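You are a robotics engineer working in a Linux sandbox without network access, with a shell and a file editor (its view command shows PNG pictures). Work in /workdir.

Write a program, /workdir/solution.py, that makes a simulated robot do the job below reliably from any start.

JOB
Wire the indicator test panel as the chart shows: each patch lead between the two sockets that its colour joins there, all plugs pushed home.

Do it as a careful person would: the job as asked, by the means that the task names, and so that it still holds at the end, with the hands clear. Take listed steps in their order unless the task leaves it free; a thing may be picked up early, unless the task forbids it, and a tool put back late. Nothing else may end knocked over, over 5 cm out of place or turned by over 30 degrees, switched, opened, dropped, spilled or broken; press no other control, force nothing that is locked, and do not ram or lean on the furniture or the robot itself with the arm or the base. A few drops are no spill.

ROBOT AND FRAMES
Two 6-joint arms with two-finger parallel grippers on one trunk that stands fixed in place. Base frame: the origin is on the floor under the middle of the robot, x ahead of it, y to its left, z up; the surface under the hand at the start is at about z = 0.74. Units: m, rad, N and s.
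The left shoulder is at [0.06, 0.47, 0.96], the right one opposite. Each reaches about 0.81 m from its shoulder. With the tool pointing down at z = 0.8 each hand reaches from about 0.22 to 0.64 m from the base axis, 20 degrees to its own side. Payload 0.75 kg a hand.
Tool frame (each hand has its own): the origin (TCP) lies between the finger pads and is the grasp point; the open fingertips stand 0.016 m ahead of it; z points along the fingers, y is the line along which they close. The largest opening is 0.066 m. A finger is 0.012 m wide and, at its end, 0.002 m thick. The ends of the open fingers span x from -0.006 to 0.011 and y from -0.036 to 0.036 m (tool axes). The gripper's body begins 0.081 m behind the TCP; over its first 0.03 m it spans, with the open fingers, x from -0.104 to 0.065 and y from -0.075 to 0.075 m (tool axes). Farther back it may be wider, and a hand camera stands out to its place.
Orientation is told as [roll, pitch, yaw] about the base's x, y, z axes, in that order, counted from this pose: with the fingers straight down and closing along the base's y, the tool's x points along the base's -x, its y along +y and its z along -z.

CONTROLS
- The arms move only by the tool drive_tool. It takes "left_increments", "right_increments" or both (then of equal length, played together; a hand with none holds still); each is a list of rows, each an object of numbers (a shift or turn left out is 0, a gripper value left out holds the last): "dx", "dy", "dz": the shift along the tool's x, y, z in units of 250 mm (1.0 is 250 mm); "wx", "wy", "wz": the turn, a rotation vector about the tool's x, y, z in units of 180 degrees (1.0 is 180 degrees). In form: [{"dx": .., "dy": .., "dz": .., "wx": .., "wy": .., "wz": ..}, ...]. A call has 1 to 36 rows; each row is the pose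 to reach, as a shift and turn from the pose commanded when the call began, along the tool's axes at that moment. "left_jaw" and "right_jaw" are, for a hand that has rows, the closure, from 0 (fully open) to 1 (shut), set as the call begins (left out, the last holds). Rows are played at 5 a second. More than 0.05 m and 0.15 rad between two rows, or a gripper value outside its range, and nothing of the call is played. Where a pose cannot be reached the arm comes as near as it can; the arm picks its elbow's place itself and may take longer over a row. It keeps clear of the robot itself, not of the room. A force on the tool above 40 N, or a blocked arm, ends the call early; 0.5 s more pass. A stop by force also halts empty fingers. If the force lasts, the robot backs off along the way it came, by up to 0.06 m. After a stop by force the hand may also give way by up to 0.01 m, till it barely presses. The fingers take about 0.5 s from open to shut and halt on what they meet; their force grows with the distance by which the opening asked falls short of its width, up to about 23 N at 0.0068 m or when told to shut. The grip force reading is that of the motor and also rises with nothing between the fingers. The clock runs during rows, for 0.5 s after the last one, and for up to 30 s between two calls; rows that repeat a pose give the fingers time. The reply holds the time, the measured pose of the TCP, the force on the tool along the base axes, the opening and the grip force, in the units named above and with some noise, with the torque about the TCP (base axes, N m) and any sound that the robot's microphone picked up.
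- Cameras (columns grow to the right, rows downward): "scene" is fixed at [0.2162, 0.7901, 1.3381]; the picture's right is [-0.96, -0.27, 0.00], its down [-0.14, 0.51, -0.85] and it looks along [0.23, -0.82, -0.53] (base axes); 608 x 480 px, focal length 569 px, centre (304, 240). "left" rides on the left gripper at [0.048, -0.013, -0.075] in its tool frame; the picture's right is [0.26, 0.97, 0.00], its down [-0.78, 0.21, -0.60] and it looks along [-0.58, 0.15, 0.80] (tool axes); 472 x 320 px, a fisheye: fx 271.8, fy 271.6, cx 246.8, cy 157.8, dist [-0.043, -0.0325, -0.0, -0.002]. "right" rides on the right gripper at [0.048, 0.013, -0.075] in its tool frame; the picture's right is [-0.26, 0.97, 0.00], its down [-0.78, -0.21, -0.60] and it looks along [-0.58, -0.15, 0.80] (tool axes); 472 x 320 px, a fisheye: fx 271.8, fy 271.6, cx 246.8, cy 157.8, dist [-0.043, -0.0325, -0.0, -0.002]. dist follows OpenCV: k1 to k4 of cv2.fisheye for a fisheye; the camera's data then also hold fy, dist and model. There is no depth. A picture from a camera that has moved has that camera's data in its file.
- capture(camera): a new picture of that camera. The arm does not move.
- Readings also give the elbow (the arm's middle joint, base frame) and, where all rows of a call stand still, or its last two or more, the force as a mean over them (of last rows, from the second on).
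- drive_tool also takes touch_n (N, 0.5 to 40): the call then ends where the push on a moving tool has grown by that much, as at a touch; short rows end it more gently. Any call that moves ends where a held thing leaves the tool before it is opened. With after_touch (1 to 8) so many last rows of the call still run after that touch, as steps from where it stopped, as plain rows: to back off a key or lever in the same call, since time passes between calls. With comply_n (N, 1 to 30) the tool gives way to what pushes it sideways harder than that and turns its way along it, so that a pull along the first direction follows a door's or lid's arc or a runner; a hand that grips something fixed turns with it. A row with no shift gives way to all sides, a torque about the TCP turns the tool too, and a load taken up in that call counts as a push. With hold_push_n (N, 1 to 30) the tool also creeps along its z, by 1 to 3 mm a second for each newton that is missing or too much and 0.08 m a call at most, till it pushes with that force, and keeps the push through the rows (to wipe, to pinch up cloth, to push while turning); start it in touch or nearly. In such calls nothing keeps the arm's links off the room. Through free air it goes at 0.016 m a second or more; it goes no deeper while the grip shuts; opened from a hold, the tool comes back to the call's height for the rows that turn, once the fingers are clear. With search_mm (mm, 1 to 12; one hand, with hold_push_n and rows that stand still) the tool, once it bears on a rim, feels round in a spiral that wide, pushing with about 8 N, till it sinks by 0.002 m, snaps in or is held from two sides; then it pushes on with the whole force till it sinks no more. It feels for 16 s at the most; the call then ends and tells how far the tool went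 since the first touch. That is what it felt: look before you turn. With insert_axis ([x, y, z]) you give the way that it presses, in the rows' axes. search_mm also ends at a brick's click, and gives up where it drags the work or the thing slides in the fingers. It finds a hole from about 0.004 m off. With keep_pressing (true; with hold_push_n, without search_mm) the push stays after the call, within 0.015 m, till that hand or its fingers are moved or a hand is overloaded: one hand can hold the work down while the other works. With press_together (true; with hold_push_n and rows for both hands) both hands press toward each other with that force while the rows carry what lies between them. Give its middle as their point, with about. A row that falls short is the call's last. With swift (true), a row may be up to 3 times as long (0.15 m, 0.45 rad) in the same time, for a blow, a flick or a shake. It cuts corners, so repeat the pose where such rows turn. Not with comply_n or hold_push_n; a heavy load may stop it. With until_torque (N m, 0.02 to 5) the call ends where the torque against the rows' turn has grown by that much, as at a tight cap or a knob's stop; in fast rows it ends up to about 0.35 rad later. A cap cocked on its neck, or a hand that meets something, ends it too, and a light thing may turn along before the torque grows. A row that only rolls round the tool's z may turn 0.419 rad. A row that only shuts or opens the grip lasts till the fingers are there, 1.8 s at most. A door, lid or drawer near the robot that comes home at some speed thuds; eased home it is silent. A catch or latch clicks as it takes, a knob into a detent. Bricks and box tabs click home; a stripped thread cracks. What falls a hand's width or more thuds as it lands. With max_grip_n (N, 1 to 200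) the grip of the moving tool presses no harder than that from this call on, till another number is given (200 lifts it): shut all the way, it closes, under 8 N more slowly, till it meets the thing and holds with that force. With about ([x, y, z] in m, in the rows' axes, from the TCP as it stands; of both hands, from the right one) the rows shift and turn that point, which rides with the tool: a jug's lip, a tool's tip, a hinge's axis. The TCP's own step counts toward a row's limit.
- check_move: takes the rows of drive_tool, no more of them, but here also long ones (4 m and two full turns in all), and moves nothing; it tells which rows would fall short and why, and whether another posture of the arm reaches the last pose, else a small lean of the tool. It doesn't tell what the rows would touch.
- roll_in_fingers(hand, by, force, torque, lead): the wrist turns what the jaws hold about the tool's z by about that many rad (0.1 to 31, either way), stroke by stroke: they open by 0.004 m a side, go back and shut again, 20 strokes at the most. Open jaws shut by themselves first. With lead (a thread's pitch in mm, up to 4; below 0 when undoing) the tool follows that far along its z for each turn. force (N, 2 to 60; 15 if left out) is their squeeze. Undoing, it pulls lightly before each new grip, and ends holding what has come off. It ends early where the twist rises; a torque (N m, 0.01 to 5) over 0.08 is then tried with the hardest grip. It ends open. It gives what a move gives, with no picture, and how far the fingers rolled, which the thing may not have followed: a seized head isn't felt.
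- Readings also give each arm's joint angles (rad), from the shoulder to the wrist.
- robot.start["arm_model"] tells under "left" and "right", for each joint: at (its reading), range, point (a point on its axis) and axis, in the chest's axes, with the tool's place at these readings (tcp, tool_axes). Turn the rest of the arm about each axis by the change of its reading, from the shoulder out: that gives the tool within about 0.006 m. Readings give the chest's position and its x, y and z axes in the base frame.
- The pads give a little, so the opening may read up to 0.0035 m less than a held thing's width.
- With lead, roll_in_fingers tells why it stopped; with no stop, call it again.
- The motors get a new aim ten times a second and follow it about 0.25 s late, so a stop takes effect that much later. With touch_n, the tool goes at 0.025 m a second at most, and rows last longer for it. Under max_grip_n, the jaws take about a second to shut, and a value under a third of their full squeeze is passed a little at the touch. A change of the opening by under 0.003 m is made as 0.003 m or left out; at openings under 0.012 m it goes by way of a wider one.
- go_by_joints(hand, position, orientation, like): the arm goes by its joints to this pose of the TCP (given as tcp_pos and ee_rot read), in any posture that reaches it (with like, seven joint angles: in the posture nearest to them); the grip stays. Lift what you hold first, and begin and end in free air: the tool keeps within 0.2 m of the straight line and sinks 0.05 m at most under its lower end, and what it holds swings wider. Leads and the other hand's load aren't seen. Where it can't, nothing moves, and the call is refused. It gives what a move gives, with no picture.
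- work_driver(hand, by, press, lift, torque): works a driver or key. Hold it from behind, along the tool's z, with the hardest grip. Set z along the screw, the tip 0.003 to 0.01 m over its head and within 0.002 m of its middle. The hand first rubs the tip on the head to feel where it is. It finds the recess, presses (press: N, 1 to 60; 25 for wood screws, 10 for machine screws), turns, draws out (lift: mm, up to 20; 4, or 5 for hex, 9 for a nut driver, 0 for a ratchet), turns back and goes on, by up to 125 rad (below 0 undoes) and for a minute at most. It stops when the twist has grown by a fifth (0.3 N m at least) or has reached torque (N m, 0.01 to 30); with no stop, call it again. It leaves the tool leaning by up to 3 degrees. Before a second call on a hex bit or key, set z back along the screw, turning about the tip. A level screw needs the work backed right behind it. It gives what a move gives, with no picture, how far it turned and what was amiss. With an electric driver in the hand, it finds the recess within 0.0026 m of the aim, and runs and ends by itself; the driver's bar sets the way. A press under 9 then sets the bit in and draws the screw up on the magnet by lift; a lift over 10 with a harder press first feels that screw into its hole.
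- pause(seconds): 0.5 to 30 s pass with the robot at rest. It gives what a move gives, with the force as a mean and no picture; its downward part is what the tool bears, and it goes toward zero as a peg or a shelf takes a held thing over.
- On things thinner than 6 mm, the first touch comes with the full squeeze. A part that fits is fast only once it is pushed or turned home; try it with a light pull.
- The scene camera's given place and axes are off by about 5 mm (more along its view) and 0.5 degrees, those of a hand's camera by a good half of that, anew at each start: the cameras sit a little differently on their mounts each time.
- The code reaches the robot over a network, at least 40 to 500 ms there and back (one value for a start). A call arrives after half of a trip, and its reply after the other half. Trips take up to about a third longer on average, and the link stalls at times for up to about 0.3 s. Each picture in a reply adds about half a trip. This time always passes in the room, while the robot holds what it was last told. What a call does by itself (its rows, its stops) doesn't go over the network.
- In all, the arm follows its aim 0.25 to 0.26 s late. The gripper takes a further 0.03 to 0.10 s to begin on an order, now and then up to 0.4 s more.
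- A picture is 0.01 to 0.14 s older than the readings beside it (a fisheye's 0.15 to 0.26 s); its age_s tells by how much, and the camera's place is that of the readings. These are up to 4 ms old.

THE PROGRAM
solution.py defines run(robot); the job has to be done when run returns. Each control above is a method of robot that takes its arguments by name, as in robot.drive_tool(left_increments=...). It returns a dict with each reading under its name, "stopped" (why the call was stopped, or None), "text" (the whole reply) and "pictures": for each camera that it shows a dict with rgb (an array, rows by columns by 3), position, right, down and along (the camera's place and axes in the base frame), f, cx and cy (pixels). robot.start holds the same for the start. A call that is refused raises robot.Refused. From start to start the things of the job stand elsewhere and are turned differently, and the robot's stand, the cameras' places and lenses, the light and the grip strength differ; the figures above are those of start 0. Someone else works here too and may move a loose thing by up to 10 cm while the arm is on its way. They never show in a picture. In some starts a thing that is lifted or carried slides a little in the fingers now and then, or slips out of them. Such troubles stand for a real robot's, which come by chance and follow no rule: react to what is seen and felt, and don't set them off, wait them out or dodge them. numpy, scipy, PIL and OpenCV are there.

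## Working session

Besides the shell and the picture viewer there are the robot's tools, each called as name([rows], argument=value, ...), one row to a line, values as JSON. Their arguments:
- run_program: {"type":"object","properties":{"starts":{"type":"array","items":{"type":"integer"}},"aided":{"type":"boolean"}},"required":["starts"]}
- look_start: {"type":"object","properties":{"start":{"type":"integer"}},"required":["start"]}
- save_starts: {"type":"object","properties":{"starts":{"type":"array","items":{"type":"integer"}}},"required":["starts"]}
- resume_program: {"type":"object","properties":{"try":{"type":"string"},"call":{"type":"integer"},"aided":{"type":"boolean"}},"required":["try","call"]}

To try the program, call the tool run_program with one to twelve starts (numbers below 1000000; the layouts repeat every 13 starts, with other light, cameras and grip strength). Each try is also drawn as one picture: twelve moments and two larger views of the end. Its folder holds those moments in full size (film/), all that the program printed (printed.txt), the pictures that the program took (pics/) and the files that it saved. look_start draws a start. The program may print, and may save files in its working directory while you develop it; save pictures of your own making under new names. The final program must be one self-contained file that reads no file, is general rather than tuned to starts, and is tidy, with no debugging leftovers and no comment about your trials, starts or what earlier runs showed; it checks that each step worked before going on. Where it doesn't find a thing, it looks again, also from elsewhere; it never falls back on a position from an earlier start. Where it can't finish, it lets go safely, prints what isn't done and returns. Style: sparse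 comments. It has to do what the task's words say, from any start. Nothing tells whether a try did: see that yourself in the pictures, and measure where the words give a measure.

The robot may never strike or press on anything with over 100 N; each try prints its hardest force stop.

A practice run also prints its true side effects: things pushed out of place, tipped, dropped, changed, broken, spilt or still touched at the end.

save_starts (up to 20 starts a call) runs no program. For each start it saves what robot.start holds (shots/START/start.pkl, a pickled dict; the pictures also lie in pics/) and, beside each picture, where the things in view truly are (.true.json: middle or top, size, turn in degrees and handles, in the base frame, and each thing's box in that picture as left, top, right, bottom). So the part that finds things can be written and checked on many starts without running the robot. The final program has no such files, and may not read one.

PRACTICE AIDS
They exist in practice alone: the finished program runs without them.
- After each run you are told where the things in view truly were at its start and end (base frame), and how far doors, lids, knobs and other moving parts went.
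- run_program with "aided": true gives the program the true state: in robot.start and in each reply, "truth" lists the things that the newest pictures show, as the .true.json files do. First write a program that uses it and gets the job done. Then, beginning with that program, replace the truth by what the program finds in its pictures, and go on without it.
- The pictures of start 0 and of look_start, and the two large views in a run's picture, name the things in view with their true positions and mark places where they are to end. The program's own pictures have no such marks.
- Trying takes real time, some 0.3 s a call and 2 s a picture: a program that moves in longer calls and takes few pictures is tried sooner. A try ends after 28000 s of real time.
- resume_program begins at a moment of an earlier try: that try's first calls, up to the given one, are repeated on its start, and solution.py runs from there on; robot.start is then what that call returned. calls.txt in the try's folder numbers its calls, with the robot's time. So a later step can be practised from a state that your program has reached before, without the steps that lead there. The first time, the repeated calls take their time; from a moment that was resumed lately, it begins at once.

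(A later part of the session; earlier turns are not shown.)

run_program(starts=[89,90,91,92,93,94,95,97,98,99,101,103], aided=true)

```text
start 89: the program ran to its end; ended at 1506 s after 835 calls; force stops 5, the hardest at 40 N; side effects: none; picture: runs/018_start89/film.png
truly, at the start (base frame, m): red patch lead middle [0.339, 0.097, 0.742]; red banana plug middle [0.464, 0.145, 0.746], turned 100.0 degrees; red banana plug middle [0.473, 0.094, 0.746], turned 100.0 degrees; yellow patch lead middle [0.307, -0.196, 0.742]; yellow banana plug middle [0.414, -0.113, 0.746], turned 116.0 degrees; yellow banana plug middle [0.437, -0.16, 0.746], turned 116.0 degrees; black patch lead middle [0.32, 0.237, 0.742]; black banana plug middle [0.451, 0.267, 0.746], turned 92.0 degrees; black banana plug middle [0.453, 0.215, 0.746], turned 92.0 degrees; green patch lead middle [0.319, 0.006, 0.742]; green banana plug middle [0.445, 0.052, 0.746], turned 99.0 degrees; green banana plug middle [0.454, 0.001, 0.746], turned 99.0 degrees
truly, at the end (base frame, m): red patch lead middle [0.412, 0.238, 0.758]; red banana plug middle [0.54, 0.306, 0.78], turned 90.0 degrees; red banana plug middle [0.54, 0.162, 0.78], turned 90.0 degrees; yellow patch lead middle [0.418, 0.126, 0.76]; yellow banana plug middle [0.54, 0.238, 0.78], turned 90.0 degrees; yellow banana plug middle [0.54, 0.016, 0.78], turned 91.0 degrees; black patch lead middle [0.418, -0.017, 0.759]; black banana plug middle [0.54, 0.093, 0.78], turned 91.0 degrees; black banana plug middle [0.54, -0.128, 0.78], turned 90.0 degrees; green patch lead middle [0.412, -0.126, 0.758]; green banana plug middle [0.54, -0.052, 0.78], turned 90.0 degrees; green banana plug middle [0.54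, -0.196, 0.78], turned 90.0 degrees
Setback: the left arm stopped in row 3 (left hand): the force on the tool passed its limit at 40 N (the readings are from after the stop).
Setback: the left arm stopped in row 6 (left hand): the force on the tool passed its limit at 40 N (the readings are from after the stop).
Setback: the left arm stopped in row 3 (left hand): the force on the tool passed its limit at 40 N (the readings are from after the stop).
Setback: the right arm stopped in row 3 (right hand): the force on the tool passed its limit at 40 N (the readings are from after the stop).
Setback: the left arm stopped in row 20 (left hand): the force on the tool passed its limit at 40 N (the readings are from after the stop).
All four leads are wired as the chart shows, and all plugs are home.

start 90: the program ran to its end; ended at 1275 s after 804 calls; force stops 4, the hardest at 44 N; side effects: none; picture: runs/018_start90/film.png
truly, at the start (base frame, m): red patch lead middle [0.346, 0.093, 0.742]; red banana plug middle [0.481, 0.095, 0.746], turned 80.0 degrees; red banana plug middle [0.472, 0.044, 0.746], turned 80.0 degrees; yellow patch lead middle [0.283, -0.068, 0.742]; yellow banana plug middle [0.413, -0.106, 0.746], turned 63.0 degrees; yellow banana plug middle [0.389, -0.152, 0.746], turned 63.0 degrees; black patch lead middle [0.357, 0.363, 0.742]; black banana plug middle [0.485, 0.32, 0.746], turned 60.0 degrees; black banana plug middle [0.46, 0.275, 0.746], turned 60.0 degrees; green patch lead middle [0.366, -0.106, 0.747]; green banana plug middle [0.475, -0.028, 0.746], turned 113.0 degrees; green banana plug middle [0.494, -0.076, 0.746], turned 113.0 degrees
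truly, at the end (base frame, m): red patch lead middle [0.412, 0.236, 0.758]; red banana plug middle [0.54, 0.307, 0.78], turned 90.0 degrees; red banana plug middle [0.54, 0.162, 0.78], turned 90.0 degrees; yellow patch lead middle [0.419, 0.125, 0.759]; yellow banana plug middle [0.54, 0.239, 0.78], turned 90.0 degrees; yellow banana plug middle [0.54, 0.017, 0.78], turned 90.0 degrees; black patch lead middle [0.418, -0.017, 0.759]; black banana plug middle [0.54, 0.094, 0.78], turned 90.0 degrees; black banana plug middle [0.54, -0.128, 0.78], turned 90.0 degrees; green patch lead middle [0.416, -0.121, 0.77]; green banana plug middle [0.54, -0.196, 0.78], turned 90.0 degrees; green banana plug middle [0.539, -0.051, 0.78], turned -90.0 degrees
Setback: the left arm stopped in row 5 (left hand): the force on the tool passed its limit at 44 N (the readings are from after the stop).
Setback: the left arm stopped in row 3 (left hand): the force on the tool passed its limit at 40 N (the readings are from after the stop).
Setback: the right arm stopped in row 16 (right hand): the force on the tool passed its limit at 40 N (the readings are from after the stop).
Setback: the left arm stopped in row 4 (left hand): the force on the tool passed its limit at 40 N (the readings are from after the stop).
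All four leads are wired as the chart shows, and all plugs are home.

start 91: the program ran to its end; ended at 1135 s after 743 calls; force stops 3, the hardest at 40 N; side effects: none; picture: runs/018_start91/film.png
truly, at the start (base frame, m): red patch lead middle [0.305, 0.163, 0.742]; red banana plug middle [0.459, 0.145, 0.746], turned 82.0 degrees; red banana plug middle [0.39, 0.081, 0.746], turned 70.0 degrees; yellow patch lead middle [0.342, -0.025, 0.742]; yellow banana plug middle [0.471, -0.062, 0.746], turned 62.0 degrees; yellow banana plug middle [0.449, -0.108, 0.746], turned 61.0 degrees; black patch lead middle [0.277, 0.287, 0.742]; black banana plug middle [0.412, 0.298, 0.746], turned 84.0 degrees; black banana plug middle [0.406, 0.247, 0.746], turned 84.0 degrees; green patch lead middle [0.313, 0.061, 0.744]; green banana plug middle [0.463, 0.04, 0.746], turned 77.0 degrees; green banana plug middle [0.411, 0.007, 0.747], turned 84.0 degrees
truly, at the end (base frame, m): red patch lead middle [0.412, 0.288, 0.758]; red banana plug middle [0.54, 0.356, 0.78], turned 90.0 degrees; red banana plug middle [0.54, 0.212, 0.78], turned 90.0 degrees; yellow patch lead middle [0.419, 0.177, 0.759]; yellow banana plug middle [0.54, 0.288, 0.78], turned 90.0 degrees; yellow banana plug middle [0.54, 0.067, 0.78], turned 90.0 degrees; black patch lead middle [0.418, 0.034, 0.76]; black banana plug middle [0.54, 0.143, 0.78], turned 90.0 degrees; black banana plug middle [0.54, -0.078, 0.78], turned 90.0 degrees; green patch lead middle [0.412, -0.076, 0.758]; green banana plug middle [0.54, -0.001, 0.78], turned 90.0 degrees; green banana plug middle [0.54, -0.146, 0.78], turned 90.0 degrees
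Setback: the left arm stopped in row 3 (left hand): the force on the tool passed its limit at 40 N (the readings are from after the stop).
Setback: the left arm stopped in row 4 (left hand): the force on the tool passed its limit at 40 N (the readings are from after the stop).
Setback: the right arm stopped in row 11 (right hand): the force on the tool passed its limit at 40 N (the readings are from after the stop).
All four leads are wired as the chart shows, and all plugs are home.

start 92: the program ran to its end; ended at 1323 s after 850 calls; force stops 1, the hardest at 40 N; side effects: none; picture: runs/018_start92/film.png
truly, at the start (base frame, m): red patch lead middle [0.313, 0.061, 0.742]; red banana plug middle [0.438, 0.111, 0.746], turned 101.0 degrees; red banana plug middle [0.447, 0.06, 0.746], turned 101.0 degrees; yellow patch lead middle [0.296, -0.15, 0.743]; yellow banana plug middle [0.41, -0.08, 0.746], turned 109.0 degrees; yellow banana plug middle [0.429, -0.128, 0.746], turned 111.0 degrees; black patch lead middle [0.372, 0.348, 0.742]; black banana plug middle [0.5, 0.305, 0.746], turned 60.0 degrees; black banana plug middle [0.474, 0.26, 0.746], turned 60.0 degrees; green patch lead middle [0.362, -0.095, 0.742]; green banana plug middle [0.479, -0.028, 0.746], turned 109.0 degrees; green banana plug middle [0.496, -0.077, 0.746], turned 109.0 degrees
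truly, at the end (base frame, m): red patch lead middle [0.412, 0.238, 0.759]; red banana plug middle [0.54, 0.306, 0.78], turned 90.0 degrees; red banana plug middle [0.54, 0.162, 0.78], turned 90.0 degrees; yellow patch lead middle [0.419, 0.128, 0.757]; yellow banana plug middle [0.54, 0.238, 0.78], turned 90.0 degrees; yellow banana plug middle [0.54, 0.017, 0.78], turned 90.0 degrees; black patch lead middle [0.418, -0.019, 0.76]; black banana plug middle [0.54, 0.093, 0.78], turned 90.0 degrees; black banana plug middle [0.54, -0.128, 0.78], turned 90.0 degrees; green patch lead middle [0.412, -0.122, 0.758]; green banana plug middle [0.54, -0.052, 0.78], turned 90.0 degrees; green banana plug middle [0.54, -0.196, 0.78], turned 90.0 degrees
Setback: the left arm stopped in row 9 (left hand): the force on the tool passed its limit at 40 N (the readings are from after the stop).
All four leads are wired as the chart shows, and all plugs are home.

start 93: the program ran to its end; ended at 1476 s after 909 calls; force stops 8, the hardest at 40 N; side effects: none; picture: runs/018_start93/film.png
truly, at the start (base frame, m): red patch lead middle [0.292, 0.134, 0.742]; red banana plug middle [0.42, 0.177, 0.746], turned 97.0 degrees; red banana plug middle [0.426, 0.125, 0.746], turned 96.0 degrees; yellow patch lead middle [0.371, -0.143, 0.742]; yellow banana plug middle [0.504, -0.122, 0.746], turned 88.0 degrees; yellow banana plug middle [0.502, -0.174, 0.746], turned 88.0 degrees; black patch lead middle [0.344, 0.342, 0.742]; black banana plug middle [0.477, 0.363, 0.746], turned 88.0 degrees; black banana plug middle [0.475, 0.311, 0.746], turned 88.0 degrees; green patch lead middle [0.354, 0.073, 0.744]; green banana plug middle [0.486,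 0.045, 0.746], turned 68.0 degrees; green banana plug middle [0.466, -0.003, 0.746], turned 67.0 degrees
truly, at the end (base frame, m): red patch lead middle [0.412, 0.282, 0.758]; red banana plug middle [0.54, 0.356, 0.78], turned 90.0 degrees; red banana plug middle [0.54, 0.212, 0.78], turned 90.0 degrees; yellow patch lead middle [0.419, 0.176, 0.76]; yellow banana plug middle [0.54, 0.288, 0.78], turned 90.0 degrees; yellow banana plug middle [0.54, 0.067, 0.78], turned 90.0 degrees; black patch lead middle [0.419, 0.031, 0.758]; black banana plug middle [0.54, 0.143, 0.78], turned 91.0 degrees; black banana plug middle [0.54, -0.078, 0.78], turned 90.0 degrees; green patch lead middle [0.427, -0.072, 0.767]; green banana plug middle [0.539, -0.146, 0.78], turned -99.0 degrees; green banana plug middle [0.54, -0.002, 0.78], turned 90.0 degrees
Setback: the left arm stopped in row 6 (left hand): the force on the tool passed its limit at 40 N (the readings are from after the stop).
Setback: the left arm stopped in row 3 (left hand): the force on the tool passed its limit at 40 N (the readings are from after the stop).
Setback: the right arm stopped in row 4 (right hand): the force on the tool passed its limit at 40 N (the readings are from after the stop).
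Setback: the left arm stopped in row 5 (left hand): the force on the tool passed its limit at 40 N (the readings are from after the stop).
Setback: the left arm stopped in row 20 (left hand): the force on the tool passed its limit at 40 N (the readings are from after the stop).
Setback: the right arm stopped in row 5 (right hand): the force on the tool passed its limit at 40 N (the readings are from after the stop).
Setback: the right arm stopped in row 3 (right hand): the force on the tool passed its limit at 40 N (the readings are from after the stop).
Setback: the right arm stopped in row 3 (right hand): the force on the tool passed its limit at 40 N (the readings are from after the stop).
All four leads are wired as the chart shows, and all plugs are home.

start 94: the program ran to its end; ended at 1139 s after 799 calls; force stops 3, the hardest at 40 N; side effects: none; picture: runs/018_start94/film.png
truly, at the start (base frame, m): red patch lead middle [0.306, 0.088, 0.742]; red banana plug middle [0.44, 0.1, 0.746], turned 84.0 degrees; red banana plug middle [0.435, 0.048, 0.746], turned 84.0 degrees; yellow patch lead middle [0.327, -0.15, 0.742]; yellow banana plug middle [0.461, -0.145, 0.746], turned 81.0 degrees; yellow banana plug middle [0.453, -0.197, 0.746], turned 81.0 degrees; black patch lead middle [0.343, 0.247, 0.742]; black banana plug middle [0.472, 0.285, 0.746], turned 95.0 degrees; black banana plug middle [0.477, 0.233, 0.746], turned 95.0 degrees; green patch lead middle [0.372, -0.047, 0.742]; green banana plug middle [0.506, -0.037, 0.746], turned 83.0 degrees; green banana plug middle [0.5, -0.089, 0.746], turned 83.0 degrees
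truly, at the end (base frame, m): red patch lead middle [0.412, 0.236, 0.757]; red banana plug middle [0.54, 0.307, 0.78], turned 90.0 degrees; red banana plug middle [0.54, 0.162, 0.78], turned 90.0 degrees; yellow patch lead middle [0.422, 0.132, 0.771]; yellow banana plug middle [0.54, 0.017, 0.78], turned 90.0 degrees; yellow banana plug middle [0.54, 0.239, 0.78], turned -93.0 degrees; black patch lead middle [0.443, -0.017, 0.763]; black banana plug middle [0.54, -0.128, 0.78], turned 90.0 degrees; black banana plug middle [0.54, 0.094, 0.78], turned 90.0 degrees; green patch lead middle [0.412, -0.126, 0.757]; green banana plug middle [0.54, -0.051, 0.78], turned 90.0 degrees; green banana plug middle [0.54, -0.196, 0.78], turned 90.0 degrees
Setback: the right arm stopped in row 11 (right hand): the force on the tool passed its limit at 40 N (the readings are from after the stop).
Setback: the right arm stopped in row 3 (right hand): the force on the tool passed its limit at 40 N (the readings are from after the stop).
Setback: the left arm stopped in row 8 (left hand): the force on the tool passed its limit at 40 N (the readings are from after the stop).
All four leads are wired as the chart shows, and all plugs are home.

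start 95: the program ran to its end; ended at 1926 s after 1038 calls; force stops 10, the hardest at 40 N; side effects: none; picture: runs/018_start95/film.png
truly, at the start (base frame, m): red patch lead middle [0.317, 0.243, 0.742]; red banana plug middle [0.448, 0.212, 0.746], turned 64.0 degrees; red banana plug middle [0.427, 0.165, 0.746], turned 64.0 degrees; yellow patch lead middle [0.314, -0.017, 0.742]; yellow banana plug middle [0.448, -0.032, 0.746], turned 72.0 degrees; yellow banana plug middle [0.432, -0.082, 0.746], turned 72.0 degrees; black patch lead middle [0.309, 0.346, 0.742]; black banana plug middle [0.45, 0.336, 0.746], turned 83.0 degrees; black banana plug middle [0.423, 0.291, 0.746], turned 76.0 degrees; green patch lead middle [0.312, 0.095, 0.742]; green banana plug middle [0.447, 0.091, 0.746], turned 78.0 degrees; green banana plug middle [0.436, 0.041, 0.746], turned 78.0 degrees
truly, at the end (base frame, m): red patch lead middle [0.412, 0.287, 0.759]; red banana plug middle [0.54, 0.356, 0.78], turned 90.0 degrees; red banana plug middle [0.54, 0.211, 0.78], turned 90.0 degrees; yellow patch lead middle [0.419, 0.182, 0.758]; yellow banana plug middle [0.54, 0.288, 0.78], turned 90.0 degrees; yellow banana plug middle [0.54, 0.067, 0.78], turned 90.0 degrees; black patch lead middle [0.418, 0.033, 0.76]; black banana plug middle [0.54, 0.143, 0.78], turned 90.0 degrees; black banana plug middle [0.54, -0.078, 0.78], turned 90.0 degrees; green patch lead middle [0.411, -0.078, 0.758]; green banana plug middle [0.539, -0.002, 0.78], turned 91.0 degrees; green banana plug middle [0.54, -0.146, 0.78], turned 90.0 degrees
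Setback: the yellow plug has turned too far in the fingers.
Setback: the left arm stopped in row 8 (left hand): the force on the tool passed its limit at 40 N (the readings are from after the stop).
Setback: the left arm stopped in row 4 (left hand): the force on the tool passed its limit at 40 N (the readings are from after the stop).
Setback: the right arm stopped in row 5 (right hand): the force on the tool passed its limit at 40 N (the readings are from after the stop).
Setback: the left arm stopped in row 20 (left hand): the force on the tool passed its limit at 40 N (the readings are from after the stop).
Setback: the left arm stopped in row 9 (left hand): the force on the tool passed its limit at 40 N (the readings are from after the stop).
Setback: the left arm stopped in row 4 (left hand): the force on the tool passed its limit at 40 N (the readings are from after the stop).
Setback: the black plug has turned too far in the fingers.
Setback: the left arm stopped in row 14 (left hand): the force on the tool passed its limit at 40 N (the readings are from after the stop).
Setback: the right arm stopped in row 6 (right hand): the force on the tool passed its limit at 40 N (the readings are from after the stop).
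Setback: the right arm stopped in row 17 (right hand): the force on the tool passed its limit at 40 N (the readings are from after the stop).
Setback: the right arm stopped in row 20 (right hand): the force on the tool passed its limit at 40 N (the readings are from after the stop).
All four leads are wired as the chart shows, and all plugs are home.

start 97: the program ran to its end; ended at 2578 s after 1257 calls; force stops 17, the hardest at 40 N; side effects: none; picture: runs/018_start97/film.png
truly, at the start (base frame, m): red patch lead middle [0.342, 0.098, 0.743]; red banana plug middle [0.467, 0.158, 0.746], turned 104.0 degrees; red banana plug middle [0.472, 0.105, 0.746], turned 106.0 degrees; yellow patch lead middle [0.298, -0.153, 0.742]; yellow banana plug middle [0.419, -0.093, 0.746], turned 105.0 degrees; yellow banana plug middle [0.432, -0.143, 0.746], turned 105.0 degrees; black patch lead middle [0.343, 0.327, 0.742]; black banana plug middle [0.477, 0.31, 0.746], turned 72.0 degrees; black banana plug middle [0.461, 0.261, 0.746], turned 72.0 degrees; green patch lead middle [0.354, 0.014, 0.743]; green banana plug middle [0.485, 0.026, 0.746], turned 84.0 degrees; green banana plug middle [0.486, -0.026, 0.746], turned 84.0 degrees
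truly, at the end (base frame, m): red patch lead middle [0.41, 0.235, 0.76]; red banana plug middle [0.54, 0.306, 0.78], turned 90.0 degrees; red banana plug middle [0.537, 0.162, 0.78], turned 90.0 degrees; yellow patch lead middle [0.482, 0.127, 0.766]; yellow banana plug middle [0.54, 0.238, 0.78], turned 91.0 degrees; yellow banana plug middle [0.54, 0.017, 0.78], turned 90.0 degrees; black patch lead middle [0.419, -0.017, 0.761]; black banana plug middle [0.54, 0.093, 0.78], turned 90.0 degrees; black banana plug middle [0.54, -0.128, 0.78], turned 90.0 degrees; green patch lead middle [0.413, -0.116, 0.759]; green banana plug middle [0.54, -0.051, 0.78], turned 90.0 degrees; green banana plug middle [0.54, -0.196, 0.78], turned 90.0 degrees
Setback: the right arm stopped in row 5 (right hand): the force on the tool passed its limit at 40 N (the readings are from after the stop).
Setback: the left arm stopped in row 6 (left hand): the force on the tool passed its limit at 40 N (the readings are from after the stop).
Setback: the left arm stopped in row 3 (left hand): the force on the tool passed its limit at 40 N (the readings are from after the stop).
Setback: the left arm stopped in row 12 (left hand): the force on the tool passed its limit at 40 N (the readings are from after the stop).
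Setback: the left arm stopped in row 6 (left hand): the force on the tool passed its limit at 40 N (the readings are from after the stop).
Setback: the left arm stopped in row 4 (left hand): the force on the tool passed its limit at 40 N (the readings are from after the stop).
Setback: the left arm stopped in row 9 (left hand): the force on the tool passed its limit at 40 N (the readings are from after the stop).
Setback: the left arm stopped in row 10 (left hand): the force on the tool passed its limit at 40 N (the readings are from after the stop).
Setback: the left arm stopped in row 3 (left hand): the force on the tool passed its limit at 40 N (the readings are from after the stop).
Setback: the left arm stopped in row 19 (left hand): the force on the tool passed its limit at 40 N (the readings are from after the stop).
Setback: the left arm stopped in row 20 (left hand): the force on the tool passed its limit at 40 N (the readings are from after the stop).
Setback: the left arm stopped in row 14 (left hand): the force on the tool passed its limit at 40 N (the readings are from after the stop).
Setback: the left arm stopped in row 12 (left hand): the force on the tool passed its limit at 40 N (the readings are from after the stop).
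Setback: the left arm stopped in row 15 (left hand): the force on the tool passed its limit at 40 N (the readings are from after the stop).
Setback: the left arm stopped in row 6 (left hand): the force on the tool passed its limit at 40 N (the readings are from after the stop).
Setback: the left arm stopped in row 20 (left hand): the force on the tool passed its limit at 40 N (the readings are from after the stop).
Setback: the left arm stopped in row 20 (left hand): the force on the tool passed its limit at 40 N (the readings are from after the stop).
Not done: the red plug isn't seen to be home in BATTERY +.

start 98: the program ran to its end; ended at 1741 s after 1039 calls; force stops 5, the hardest at 42 N; side effects: none; picture: runs/018_start98/film.png
truly, at the start (base frame, m): red patch lead middle [0.341, 0.058, 0.744]; red banana plug middle [0.427, 0.161, 0.747], turned 127.0 degrees; red banana plug middle [0.467, 0.112, 0.747], turned 121.0 degrees; yellow patch lead middle [0.292, -0.174, 0.742]; yellow banana plug middle [0.421, -0.135, 0.746], turned 96.0 degrees; yellow banana plug middle [0.426, -0.187, 0.746], turned 96.0 degrees; black patch lead middle [0.295, 0.246, 0.742]; black banana plug middle [0.423, 0.288, 0.746], turned 97.0 degrees; black banana plug middle [0.429, 0.236, 0.746], turned 97.0 degrees; green patch lead middle [0.355, 0.094, 0.743]; green banana plug middle [0.484, 0.052, 0.746], turned 61.0 degrees; green banana plug middle [0.458, 0.007, 0.747], turned 61.0 degrees
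truly, at the end (base frame, m): red patch lead middle [0.412, 0.236, 0.759]; red banana plug middle [0.54, 0.307, 0.78], turned 90.0 degrees; red banana plug middle [0.54, 0.162, 0.78], turned 90.0 degrees; yellow patch lead middle [0.453, 0.075, 0.761]; yellow banana plug middle [0.54, 0.239, 0.78], turned 90.0 degrees; yellow banana plug middle [0.54, 0.017, 0.78], turned 90.0 degrees; black patch lead middle [0.418, -0.015, 0.761]; black banana plug middle [0.54, 0.094, 0.78], turned 90.0 degrees; black banana plug middle [0.54, -0.128, 0.78], turned 90.0 degrees; green patch lead middle [0.42, -0.121, 0.754]; green banana plug middle [0.54, -0.051, 0.78], turned 90.0 degrees; green banana plug middle [0.54, -0.196, 0.78], turned 90.0 degrees
Setback: the left arm stopped in row 5 (left hand): the force on the tool passed its limit at 40 N (the readings are from after the stop).
Setback: the left arm stopped in row 3 (left hand): the force on the tool passed its limit at 40 N (the readings are from after the stop).
Setback: the right arm stopped in row 7 (right hand): the force on the tool passed its limit at 40 N (the readings are from after the stop).
Setback: the right arm stopped in row 3 (right hand): the force on the tool passed its limit at 42 N (the readings are from after the stop).
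Setback: the right arm stopped in row 5 (right hand): the force on the tool passed its limit at 40 N (the readings are from after the stop).
Setback: the black plug has slipped from the fingers.
Setback: the black plug has slipped from the fingers.
Setback: the black plug isn't where it was seen.
Setback: the black plug has turned too far in the fingers.
All four leads are wired as the chart shows, and all plugs are home.

start 99: the program ran to its end; ended at 1278 s after 818 calls; force stops 4, the hardest at 40 N; side effects: none; picture: runs/018_start99/film.png
truly, at the start (base frame, m): red patch lead middle [0.296, 0.143, 0.743]; red banana plug middle [0.432, 0.145, 0.746], turned 83.0 degrees; red banana plug middle [0.42, 0.104, 0.746], turned 85.0 degrees; yellow patch lead middle [0.347, -0.15, 0.742]; yellow banana plug middle [0.479, -0.179, 0.746], turned 67.0 degrees; yellow banana plug middle [0.458, -0.226, 0.746], turned 67.0 degrees; black patch lead middle [0.286, 0.201, 0.744]; black banana plug middle [0.412, 0.247, 0.746], turned 100.0 degrees; black banana plug middle [0.421, 0.198, 0.746], turned 95.0 degrees; green patch lead middle [0.336, 0.06, 0.743]; green banana plug middle [0.465, 0.021, 0.746], turned 61.0 degrees; green banana plug middle [0.441, -0.026, 0.746], turned 62.0 degrees
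truly, at the end (base frame, m): red patch lead middle [0.412, 0.238, 0.758]; red banana plug middle [0.54, 0.306, 0.78], turned 90.0 degrees; red banana plug middle [0.54, 0.162, 0.78], turned 90.0 degrees; yellow patch lead middle [0.418, 0.127, 0.76]; yellow banana plug middle [0.54, 0.238, 0.78], turned 90.0 degrees; yellow banana plug middle [0.54, 0.017, 0.78], turned 90.0 degrees; black patch lead middle [0.419, -0.018, 0.759]; black banana plug middle [0.54, 0.093, 0.78], turned 90.0 degrees; black banana plug middle [0.54, -0.128, 0.78], turned 90.0 degrees; green patch lead middle [0.412, -0.126, 0.759]; green banana plug middle [0.54, -0.052, 0.78], turned 90.0 degrees; green banana plug middle [0.54, -0.196, 0.78], turned 90.0 degrees
Setback: the right arm stopped in row 11 (right hand): the force on the tool passed its limit at 40 N (the readings are from after the stop).
Setback: the right arm stopped in row 4 (right hand): the force on the tool passed its limit at 40 N (the readings are from after the stop).
Setback: the right arm stopped in row 4 (right hand): the force on the tool passed its limit at 40 N (the readings are from after the stop).
Setback: the right arm stopped in row 5 (right hand): the force on the tool passed its limit at 40 N (the readings are from after the stop).
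All four leads are wired as the chart shows, and all plugs are home.

start 101: the program ran to its end; ended at 1468 s after 858 calls; force stops 4, the hardest at 40 N; side effects: none; picture: runs/018_start101/film.png
truly, at the start (base frame, m): red patch lead middle [0.331, 0.047, 0.745]; red banana plug middle [0.446, 0.132, 0.746], turned 117.0 degrees; red banana plug middle [0.451, 0.082, 0.747], turned 122.0 degrees; yellow patch lead middle [0.297, -0.076, 0.742]; yellow banana plug middle [0.428, -0.106, 0.746], turned 66.0 degrees; yellow banana plug middle [0.407, -0.154, 0.746], turned 66.0 degrees; black patch lead middle [0.282, 0.299, 0.742]; black banana plug middle [0.412, 0.264, 0.746], turned 64.0 degrees; black banana plug middle [0.39, 0.217, 0.746], turned 64.0 degrees; green patch lead middle [0.37, 0.05, 0.742]; green banana plug middle [0.497, 0.011, 0.746], turned 64.0 degrees; green banana plug middle [0.475, -0.036, 0.746], turned 62.0 degrees
truly, at the end (base frame, m): red patch lead middle [0.412, 0.237, 0.758]; red banana plug middle [0.54, 0.306, 0.78], turned 90.0 degrees; red banana plug middle [0.54, 0.162, 0.78], turned 90.0 degrees; yellow patch lead middle [0.419, 0.128, 0.76]; yellow banana plug middle [0.54, 0.238, 0.78], turned 90.0 degrees; yellow banana plug middle [0.54, 0.017, 0.78], turned 90.0 degrees; black patch lead middle [0.419, -0.021, 0.758]; black banana plug middle [0.54, 0.093, 0.78], turned 90.0 degrees; black banana plug middle [0.54, -0.128, 0.78], turned 90.0 degrees; green patch lead middle [0.412, -0.127, 0.759]; green banana plug middle [0.54, -0.051, 0.78], turned 90.0 degrees; green banana plug middle [0.54, -0.196, 0.78], turned 90.0 degrees
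Setback: the left arm stopped in row 5 (left hand): the force on the tool passed its limit at 40 N (the readings are from after the stop).
Setback: the left arm stopped in row 1 (left hand): the force on the tool passed its limit at 40 N (the readings are from after the stop).
Setback: the left arm stopped in row 3 (left hand): the force on the tool passed its limit at 40 N (the readings are from after the stop).
Setback: the right arm stopped in row 3 (right hand): the force on the tool passed its limit at 40 N (the readings are from after the stop).
All four leads are wired as the chart shows, and all plugs are home.

start 103: the program ran to its end; ended at 1493 s after 916 calls; force stops 9, the hardest at 40 N; side effects: none; picture: runs/018_start103/film.png
truly, at the start (base frame, m): red patch lead middle [0.346, 0.093, 0.742]; red banana plug middle [0.481, 0.095, 0.746], turned 80.0 degrees; red banana plug middle [0.472, 0.044, 0.746], turned 80.0 degrees; yellow patch lead middle [0.283, -0.068, 0.742]; yellow banana plug middle [0.413, -0.106, 0.746], turned 63.0 degrees; yellow banana plug middle [0.389, -0.152, 0.746], turned 62.0 degrees; black patch lead middle [0.358, 0.363, 0.742]; black banana plug middle [0.486, 0.32, 0.746], turned 60.0 degrees; black banana plug middle [0.46, 0.275, 0.746], turned 60.0 degrees; green patch lead middle [0.366, -0.107, 0.747]; green banana plug middle [0.475, -0.028, 0.746], turned 113.0 degrees; green banana plug middle [0.494, -0.076, 0.746], turned 113.0 degrees
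truly, at the end (base frame, m): red patch lead middle [0.412, 0.235, 0.758]; red banana plug middle [0.54, 0.306, 0.78], turned 90.0 degrees; red banana plug middle [0.54, 0.162, 0.78], turned 90.0 degrees; yellow patch lead middle [0.419, 0.126, 0.759]; yellow banana plug middle [0.54, 0.238, 0.78], turned 91.0 degrees; yellow banana plug middle [0.54, 0.017, 0.78], turned 90.0 degrees; black patch lead middle [0.419, -0.017, 0.759]; black banana plug middle [0.54, 0.093, 0.78], turned 90.0 degrees; black banana plug middle [0.54, -0.129, 0.78], turned 90.0 degrees; green patch lead middle [0.415, -0.12, 0.768]; green banana plug middle [0.54, -0.196, 0.78], turned 90.0 degrees; green banana plug middle [0.54, -0.051, 0.78], turned -90.0 degrees
Setback: the left arm stopped in row 6 (left hand): the force on the tool passed its limit at 40 N (the readings are from after the stop).
Setback: the left arm stopped in row 7 (left hand): the force on the tool passed its limit at 40 N (the readings are from after the stop).
Setback: the left arm stopped in row 4 (left hand): the force on the tool passed its limit at 40 N (the readings are from after the stop).
Setback: the left arm stopped in row 6 (left hand): the force on the tool passed its limit at 40 N (the readings are from after the stop).
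Setback: the left arm stopped in row 5 (left hand): the force on the tool passed its limit at 40 N (the readings are from after the stop).
Setback: the left arm stopped in row 5 (left hand): the force on the tool passed its limit at 40 N (the readings are from after the stop).
Setback: the left arm stopped in row 3 (left hand): the force on the tool passed its limit at 40 N (the readings are from after the stop).
Setback: the right arm stopped in row 3 (right hand): the force on the tool passed its limit at 40 N (the readings are from after the stop).
Setback: the left arm stopped in row 11 (left hand): the force on the tool passed its limit at 40 N (the readings are from after the stop).
All four leads are wired as the chart shows, and all plugs are home.
```

```bash
cd /workdir; ls; ls dev; wc -l src/*; ls -d runs/* 2>/dev/null | tail -15
```

```text
dev
pics
runs
shots
solution.py
src
start0
view
build.sh
cam.py
collect.py
cu.py
e1.py
e2.py
e3.py
e4.py
e5.py
e6.py
e7.py
ed.py
errs.py
exp.sh
explib.py
finger.pkl
first.pkl
fit_finger.py
goerr.py
h1.py
hook.py
ins.py
joints.py
jt.py
jt2.py
lib.py
meas.pkl
meas.py
mont.py
mv.py
panelfits.pkl
plot.py
presses.py
rng.py
s1.py
s2.py
s3.py
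s4.py
s5.py
s6.py
s7.py
s8.py
s9.py
sc.py
scenes.pkl
snaps.py
sock.pkl
sock.py
src_011
src_013
src_014
src_016
stops.py
t1.py
t2.py
t2b.py
t3.py
t4.py
t5.py
t6.py
t7.py
t8.py
t9.py
t_bundle.py
t_col.py
t_joint.py
t_joint2.py
t_panel.py
t_steps.py
t_x.py
u1.py
u2.py
u3.py
u4.py
v1.py
v2.py
v3.py
v4.py
v5.py
v6.py
vw.py
w1.py
w2.py
w3.py
w4.py
w5.py
w6.py
x1.py
y1.py
y2.py
y3.py
  162 src/10_geom.py
  163 src/20_panel.py
   53 src/25_chart.py
  118 src/30_plug.py
   89 src/35_table.py
  330 src/40_arm.py
  355 src/50_work.py
  173 src/60_plan.py
  360 src/70_job.py
 1803 total
runs/017_start85
runs/017_start87
runs/017_start88
runs/018_start101
runs/018_start103
runs/018_start89
runs/018_start90
runs/018_start91
runs/018_start92
runs/018_start93
runs/018_start94
runs/018_start95
runs/018_start97
runs/018_start98
runs/018_start99
```

```bash
cd /workdir; cat src/50_work.py
```

```text
# ---------------------------------------------------------------- taking and placing one plug

PAD = np.array([0.003, 0.0, 0.011])
STRADDLE, WIDE = 0.022, 0.036
CARRY_Z = 0.062
HELD_BACK = 0.012  # A hand that stays this far from its goal is held back by something.


class Grip:
    """How the fingers stand to a plug's body; back is counted from its front."""

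    def __init__(self, tilt, lean=0.0, back=0.013, backward=False):
        self.tilt, self.lean, self.back, self.backward = tilt, lean, back, backward

    def pose(self, plug, height=0.0):
        """The tool's pose at a lying plug, with the lower fingertip this high over the table."""
        axes = tool_axes(self.tilt, plug.yaw + np.pi * self.backward, self.lean)
        place = plug.at(-self.back) - axes @ PAD
        up = unit(Z - axes[2, 1] * axes[:, 1])
        lowest = min((place + axes @ tip)[2] for tip in both_fingers(TIP_NEAR, STRADDLE))
        return place + up * (height - lowest) / up[2], axes


def refit(view, plug):
    """The lying plug's place as this view shows it."""
    plug = Plug(plug.colour, [*plug.front[:2], LYING_Z], heading(plug.yaw))
    fit = fit_plug(view, plug, (0.004, 0.004, 0.0005, 0.06, 0.01))
    if fit.share < 0.85:
        propped = [fit_plug(view, plug, (0.004, 0.004, 0.0008, 0.08, 0.12), pivot, start=[0, 0, 0, 0, pitch, 0])
                   for pivot, pitch in ((0.0, 0), (0.0, -0.17), (-BODY - RELIEF, 0.2))]
        fit = best_fit([fit] + propped)
    if fit.share < 0.6:
        fit = best_fit([fit] + [f for f in TableView(view).plugs(plug.colour) if f.plug.near(plug, 0.025) and f.plug.axis @ plug.axis > 0.8])
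    plog('  lying', fit.plug.at(-0.012) * 1000, np.degrees([fit.plug.yaw, fit.plug.axis[2]]), round(fit.share, 2), int(fit.inliers.sum()), tstr(fit.plug))  #DBG
    if fit.inliers.sum() < 14 or fit.share < 0.45:
        raise Mishap(f"the {plug.colour} plug isn't where it was seen")
    return fit.plug


class Held:
    """A plug between the fingers, kept in the tool frame."""

    def __init__(self, hand, plug, grip):
        self.hand, self.grip, self.lay, self.ridden = hand, grip, plug, False
        plug = plug.seen_from(*hand.pose())
        self.measured = self.plug = Plug(plug.colour, plug.front * [1, 0, 1], plug.axis * [1, 0, 1])

    def now(self):
        return self.plug.carried(*self.hand.pose())

    def pose(self, front, axes):
        return front - axes @ self.plug.front, axes

    def is_held(self):
        return 0.0098 < self.hand.width < 0.0135

    def feel(self):
        if not self.is_held():
            raise Mishap(f"the {self.plug.colour} plug has slipped from the fingers")

    def _fit(self, view, spreads, start=None):
        place, axes = self.hand.pose()
        return fit_plug(view, self.measured.carried(place, axes), spreads, -self.grip.back, start=start, up=-axes[:, 2])

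    def _unmoved(self, view):
        fit = self._fit(view, (0.0007, 0.0007, 0.0007, 0.02, 0.015))
        if fit.share > 0.5 and fit.surprise < 4:
            self.plug = fit.plug.seen_from(*self.hand.pose())
        p = fit.plug; plog('  held tip', p.at(PIN) * 1000, 'mid', p.at(-0.012) * 1000, 'yp', np.degrees([p.yaw, np.arcsin(p.axis[2])]), 'x', fit.x[:3] * 1000, round(fit.share, 2), int(fit.inliers.sum()), round(fit.surprise, 1), tstr(p))  #DBG
        return fit.share > 0.5 and fit.surprise < 4 and fit.share

    def unmoved(self):
        """Looks whether the plug still sits as it was measured."""
        self.feel()
        return self._unmoved(self.hand.look())

    def _measure(self, view):
        """Tells whether the plug shows clearly, with no cord on it between the fingers or before them."""
        share = self._unmoved(view)
        aheads = (0,) if share > 0.8 else (0, -0.004, 0.004, -0.008, 0.008)
        body = best_fit([self._fit(view, (0.004, 0.0007, 0.002, 0.03, 0.2), [ahead, 0, 0, 0, pitch, 0])
                         for ahead in aheads for pitch in (0, -0.25, 0.25)])
        place, axes = self.hand.pose()
        behind = (riders(view, body.plug) - place) @ axes[:, 0]
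        self.ridden = np.any(behind > PAD[0])
        if len(behind): plog('  RIDER', behind.min() * 1000, behind.max() * 1000, round(body.share, 2))  #DBG
        if body.share < 0.55 or np.any(behind <= PAD[0]):
            if not len(behind): plog('  BADFIT', round(body.share, 2))  #DBG
            return False
        plug = fit_pin(view, body)
        if plug or share < 0.8 or abs(body.x[4]) > 0.06:
            self.measured = self.plug = (plug or body.plug).seen_from(place, axes)
        p = self.now(); plog('  measured', p.at(PIN) * 1000, 'yp', np.degrees([p.yaw, np.arcsin(p.axis[2])]), 'x', body.x[:3] * 1000, np.degrees(body.x[4]), round(body.share, 2), plug is not None)  #DBG
        return True

    def _shed(self):
        """Dips the pin and draws it back, so that a cord that rides on it falls off."""
        (place, axes), ahead = self.hand.pose(), heading(self.now().yaw)
        dipped = turn(0.5 * np.cross(Z, ahead)) @ axes
        back = place - 0.025 * ahead + 0.004 * Z
        poses = [pose for pose in ((place + 0.004 * Z, dipped), (back, dipped), (back, axes)) if np.isfinite(self.hand.strain(*pose))]
        if poses:
            self.hand.move(*poses, step=0.008, slack=HELD_BACK)

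    def measure(self):
        """Finds how the plug sits in the fingers; done over the table, against which its pin shows."""
        for attempt in range(3):
            if attempt:
                self._shed()
            self.feel()
            if self._measure(self.hand.look()):
                return
            if self.ridden:
                break
        raise Mishap(f"the {self.plug.colour} plug doesn't sit clear in the fingers")


def straddle(hand, plug, grip):
    """Lowers the open fingers round a lying plug till they touch the table."""
    hand.move(grip.pose(plug, 0.1), grip.pose(plug, 0.055), width=WIDE)
    for height in (0.028, 0.016):
        plug = refit(hand.look(), plug)
        hand.move(grip.pose(plug, height), step=0.01, slack=HELD_BACK)
    plug = refit(hand.look(), plug)
    hand.move(grip.pose(plug), step=0.006, width=STRADDLE, slack=HELD_BACK)
    hand.move(grip.pose(plug, -0.001), push=-2.0 * Z)
    with contextlib.suppress(Mishap):
        plug = refit(hand.look(), plug)
    return plug


def take(hand, plug, grip):
    held = Held(hand, straddle(hand, plug, grip), grip)
    plog('  before grip', held.lay.seen_from(*hand.pose()).at(-grip.back) * 1000)  #DBG
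    hand.grip(0.0)
    plog('  grip', hand.width)  #DBG
    if not 0.0102 < hand.width < 0.0124:
        raise Mishap(f"the fingers didn't close on the {plug.colour} plug alone")
    return held


def tug(hand, plug, grip, landing):
    """Draws a plug that can't be taken where it lies over the table by its tail."""
    plug = straddle(hand, plug, grip)
    hand.grip(0.0)
    plog('  tug', hand.width)  #DBG
    start = grip.pose(plug, 0.004)
    for pose in [start] + between(start, grip.pose(landing, 0.004), 0.015, 0.1):
        hand.move(pose, step=0.007, slack=HELD_BACK)


def lift(held):
    plug = held.now()
    held.hand.move(held.grip.pose(plug, 0.005), held.grip.pose(plug, 0.02), step=0.007)
    held.measure()
    place, axes = held.hand.pose()
    held.hand.move((place + (CARRY_Z - held.now().middle[2]) * Z, axes), step=0.012, rest=0)


def put_down(held, spot, grip):
    hand = held.hand
    hand.move(grip.pose(spot, CARRY_Z - 0.01), step=0.02)
    hand.move(grip.pose(spot, 0.02), step=0.015)
    held.unmoved()
    hand.move(grip.pose(spot, 0.0), step=0.006)
    hand.grip(STRADDLE)


# ---------------------------------------------------------------- hoisting a lead

# A lead hangs straight down from a point this far behind the held plug's front, and reaches this far below it.
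HOOK, HANG = 0.10, 0.42
TOPPLE, TABLE_EDGE = 0.028, -0.31


def nose_up(hand, point, lever, tilt=80):
    """The cost and the pose, about this many degrees from fingers down, that bring a point of the tool to a place."""
    offset = hand.origin + point - hand.linkage.points[1]
    best = (np.inf, None)
    for degrees in sorted((20, 30, 40, 50, 60, 70, 80, 85, 90), key=lambda d: abs(d - tilt)):
        cost = 0.02 * abs(degrees - tilt)
        if cost < best[0]:
            axes = tool_axes(np.radians(degrees), np.arctan2(offset[1], offset[0]) * (degrees - 20) / 75)
            pose = (point - axes @ lever, axes)
            best = min(best, (cost + hand.strain(*pose), pose), key=lambda b: b[0])
    return best


def raised(held, point, behind, tilt=80):
    """The pose that brings a point behind the held plug's front to a place, or as near to it as the arm reaches."""
    hand = held.hand
    for short in np.arange(0, 0.09, 0.01):
        pose = nose_up(hand, point + short * hand.side * Y, held.plug.at(-behind), tilt)[1]
        if pose:
            if short: plog('  SHORT of', point * 1000, short)  #DBG
            return pose
    raise Mishap(f"a place is out of the {hand.name} arm's reach")


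def touchdown(landing):
    """Where the pin of a hanging plug has to meet the table, for the plug to topple onto the landing place."""
    return landing.middle * [1, 1, 0] + TOPPLE * X


def rear_up(held):
    """Raises the plug toward the panel with its pin upward, so that a cord across its rear slides off."""
    hand, (x, y, _) = held.hand, held.now().middle
    hand.move(raised(held, np.array([min(x + 0.05, -0.075), y, 0.11]), BODY / 2), step=0.012, slack=HELD_BACK)
    held.feel()
    view = hand.picture()
    view.clear[finger_mask(view, hand.width)] = 0
    note_view(hand, hand.in_room(view), hand.pose())  #DBG
    if len(riders(view, held.plug, foremost=-0.002)):
        raise Mishap(f"a cord has caught on the {held.plug.colour} plug")


def hoist(held, landing):
    """Raises the plug till its lead hangs free of the others; in steps while a plugged lead could hold the hand back."""
    hand, (x, y, _) = held.hand, held.now().middle
    for z in np.arange(0.125, 0.27, 0.015):
        hand.move(raised(held, np.array([x, y, z]), BODY / 2), step=0.008, rest=1, slack=HELD_BACK)
    over = touchdown(landing) + (HANG + 0.025) * Z
    tops = np.linspace([*held.now().at(-HOOK)[:2], HANG + 0.045], over, 5)
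    top = next((top for top in tops if nose_up(hand, top, held.plug.at(-HOOK))[0] < 0.6), over)
    hand.move(raised(held, top, HOOK), step=0.015)
    held.feel()
    hand.move(raised(held, over, HOOK), step=0.01, rest=5)


def lay_out(held, landing, goal):
    """Lowers a hanging lead so that its free plug lies pin forward, and lays the cord in a bow toward the goal."""
    start = touchdown(landing)
    back, aside = -min(0.17, start[0] - TABLE_EDGE), goal.middle[1] - start[1]
    way = (((0, 0, HANG + 0.005), 80), ((0.6 * back, 0, HANG + 0.5 * back), 80), ((back, 0, HANG + 0.88 * back), 70),
           ((back - 0.02, 0.6 * aside, 0.16), 50), ((back, aside, 0.11), 30))
    held.hand.move(*[raised(held, start + offset, HOOK, tilt) for offset, tilt in way], step=0.011)
    held.feel()


# ---------------------------------------------------------------- plugging in

AIM_OFFSETS = 0.001 * np.array([[0, 0, 0.4], [0, 0, 0.4], [0, 0, 1.6], [0, 0, -0.8], [0, 0, 2.8]])


def bring_to_socket(held, hole, axes):
    """Brings the pin's tip in front of the hole, always moving toward it; gives the tool's axes, or None if that failed."""
    hand = held.hand
    for gap in (0.035, 0.018, 0.009, 0.004, 0.002):
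        if gap > 0.01:
            axes = turn(np.cross(axes @ held.plug.axis, X)) @ axes
            if not np.isfinite(hand.strain(*held.pose(hole - 0.004 * X, axes))):
                raise Mishap(f"the {held.plug.colour} plug has turned too far in the fingers")
        hand.move(held.pose(hole - (PIN + gap) * X, axes), step=0.01 if gap > 0.02 else 0.005)
        if not held.unmoved():
            return None
    return axes if np.linalg.norm((held.now().at(PIN) - hole)[1:]) < 0.002 else None


def feed_in(held, hole, axes):
    """Pushes the pin in as far as a moderate force takes it; gives the depth."""
    hand = held.hand
    force, trim, depth, sways = 0.0, np.zeros(3), held.now().at(PIN)[0], [2.5, 3.5, 4.5]
    for _ in range(20):
        pose = held.pose(hole + trim + (depth + 0.0025 - PIN) * X, axes)
        try:
            if depth < 0.0025 and force > 5 and sways:
                hand.rock(pose, 3.0 * X, sways.pop(0))
                force = 5.0
            else:
                hand.move(pose, push=force * X)
        except Mishap:
            break
        held.feel()
        tip = held.now().at(PIN)
        force += 2.5 * (tip[0] - depth < 0.001)
        depth = tip[0]
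        trim = np.clip(trim + 0.5 * (hole - tip) * [0, 1, 1], -0.0015, 0.0015)
        plog('  feed', force, len(sways), 'depth', depth * 1000, 'off', (tip - hole)[1:] * 1000, tstr(held.now()))  #DBG
        if depth > 0.0085 or force > (13 if depth > 0.0025 else 10):
            break
    hand.move(hand.pose(), push=0 * X)
    held.unmoved()
    return held.now().at(PIN)[0]


def plug_in(held, socket, lean):
    """Sets the plug into the socket and lets go of it; gives the pin's depth."""
    hand, axes = held.hand, tool_axes(held.grip.tilt, 0.0, lean)
    lane = socket_place(socket) - 0.09 * X
    hand.move(held.pose(lane + (CARRY_Z - SOCKET_Z) * Z, axes), step=0.02, rest=0)
    for offset in AIM_OFFSETS:
        hand.move(held.pose(lane, axes), step=0.01)
        held.measure()
        hole = socket_place(socket) + offset
        aligned = bring_to_socket(held, hole, axes)
        depth = 0.0 if aligned is None else feed_in(held, hole, aligned)
        if depth > 0.0055:
            hand.grip(STRADDLE)
            return depth
        place, present = hand.pose()
        hand.move((place - 0.02 * X, present), step=0.006, rest=0)
    raise Mishap(f"the {held.plug.colour} plug didn't go into {SOCKET_NAMES[socket]}")


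def gap_at_socket(view, colour, socket):
    """How far a plug of this colour stands out of the socket; None if there is none."""
    guess = Plug(colour, socket_place(socket) - 0.003 * X, X)
    fit = best_fit([fit_plug(view, guess, (0.005, 0.0004, 0.0004, 0.02, 0.02), 0.0, (5, 3, 2, 1.5), [ahead, 0, 0, 0, 0, 0])
                    for ahead in (0.003, -0.001, -0.006)])
    p = fit.plug; plog('  socket', socket, 'gap', -p.front[0] * 1000, (p.front - socket_place(socket))[1:] * 1000, np.degrees([p.yaw, np.arcsin(p.axis[2])]), round(fit.share, 2), int(fit.inliers.sum()), tstr(p))  #DBG
    share = fit.inliers[~fit.front_rim].sum() / max(1, fit.visible[~fit.front_rim].sum())
    return -fit.plug.front[0] if share > 0.62 and fit.inliers.sum() >= 22 else None


SEAT_TILT, SEAT_WIDTH = np.radians(20), 0.0065
SHOULDER_TOUCH = np.array([-0.003, 0.0, 0.0115])


def seat_pose(socket, lean, gap, above=0.0):
    """The pose in which the fingers' front edges touch the rear of a plug's body that is this far from home."""
    axes = tool_axes(SEAT_TILT, 0.0, lean)
    return socket_place(socket) - (BODY + gap) * X - axes @ SHOULDER_TOUCH + above * unit(Z - axes[2, 1] * axes[:, 1]), axes


def press_home(hand, socket, lean, gap, force):
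    """Straddles the plug's neck and pushes on its body's rear, ever harder from this force on; gives the last force."""
    hand.move(seat_pose(socket, lean, gap + 0.012), step=0.01, width=STRADDLE)
    for behind in (0.007, 0.004):
        hand.look()
        hand.move(seat_pose(socket, lean, gap + behind), step=0.005)
    hand.look()
    squeeze = VARIANT()  #DBG
    merely_touching = contextlib.suppress(LostTouch)
    with merely_touching:
        hand.grip(squeeze)
    with merely_touching:
        hand.move(seat_pose(socket, lean, gap), step=0.003, push=4.0 * X)
    home, axes = seat_pose(socket, lean, 0.0)
    aside, left = np.zeros(3), (home - hand.pose()[0])[0]
    for force in np.arange(force, 36, 3):
        had_snapped = socket in hand.snapped
        with merely_touching:
            hand.rock((home - (left - 0.002) * X, axes), force * X + aside, 4.0)
        miss = home - hand.pose()[0]
        plog('  press', force, 'miss', miss * 1000, 'F', hand.force, hand.width, socket in hand.snapped, tstr(Plug('', socket_place(socket), X)))  #DBG
        if had_snapped or miss[0] < 0:
            break
        left = miss[0]
        aside = np.clip(aside + 1500 * miss * [0, 1, 1], -5, 5)
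    with merely_touching:
        hand.move(hand.pose(), push=0 * X)
    hand.grip(STRADDLE)
    return force
```

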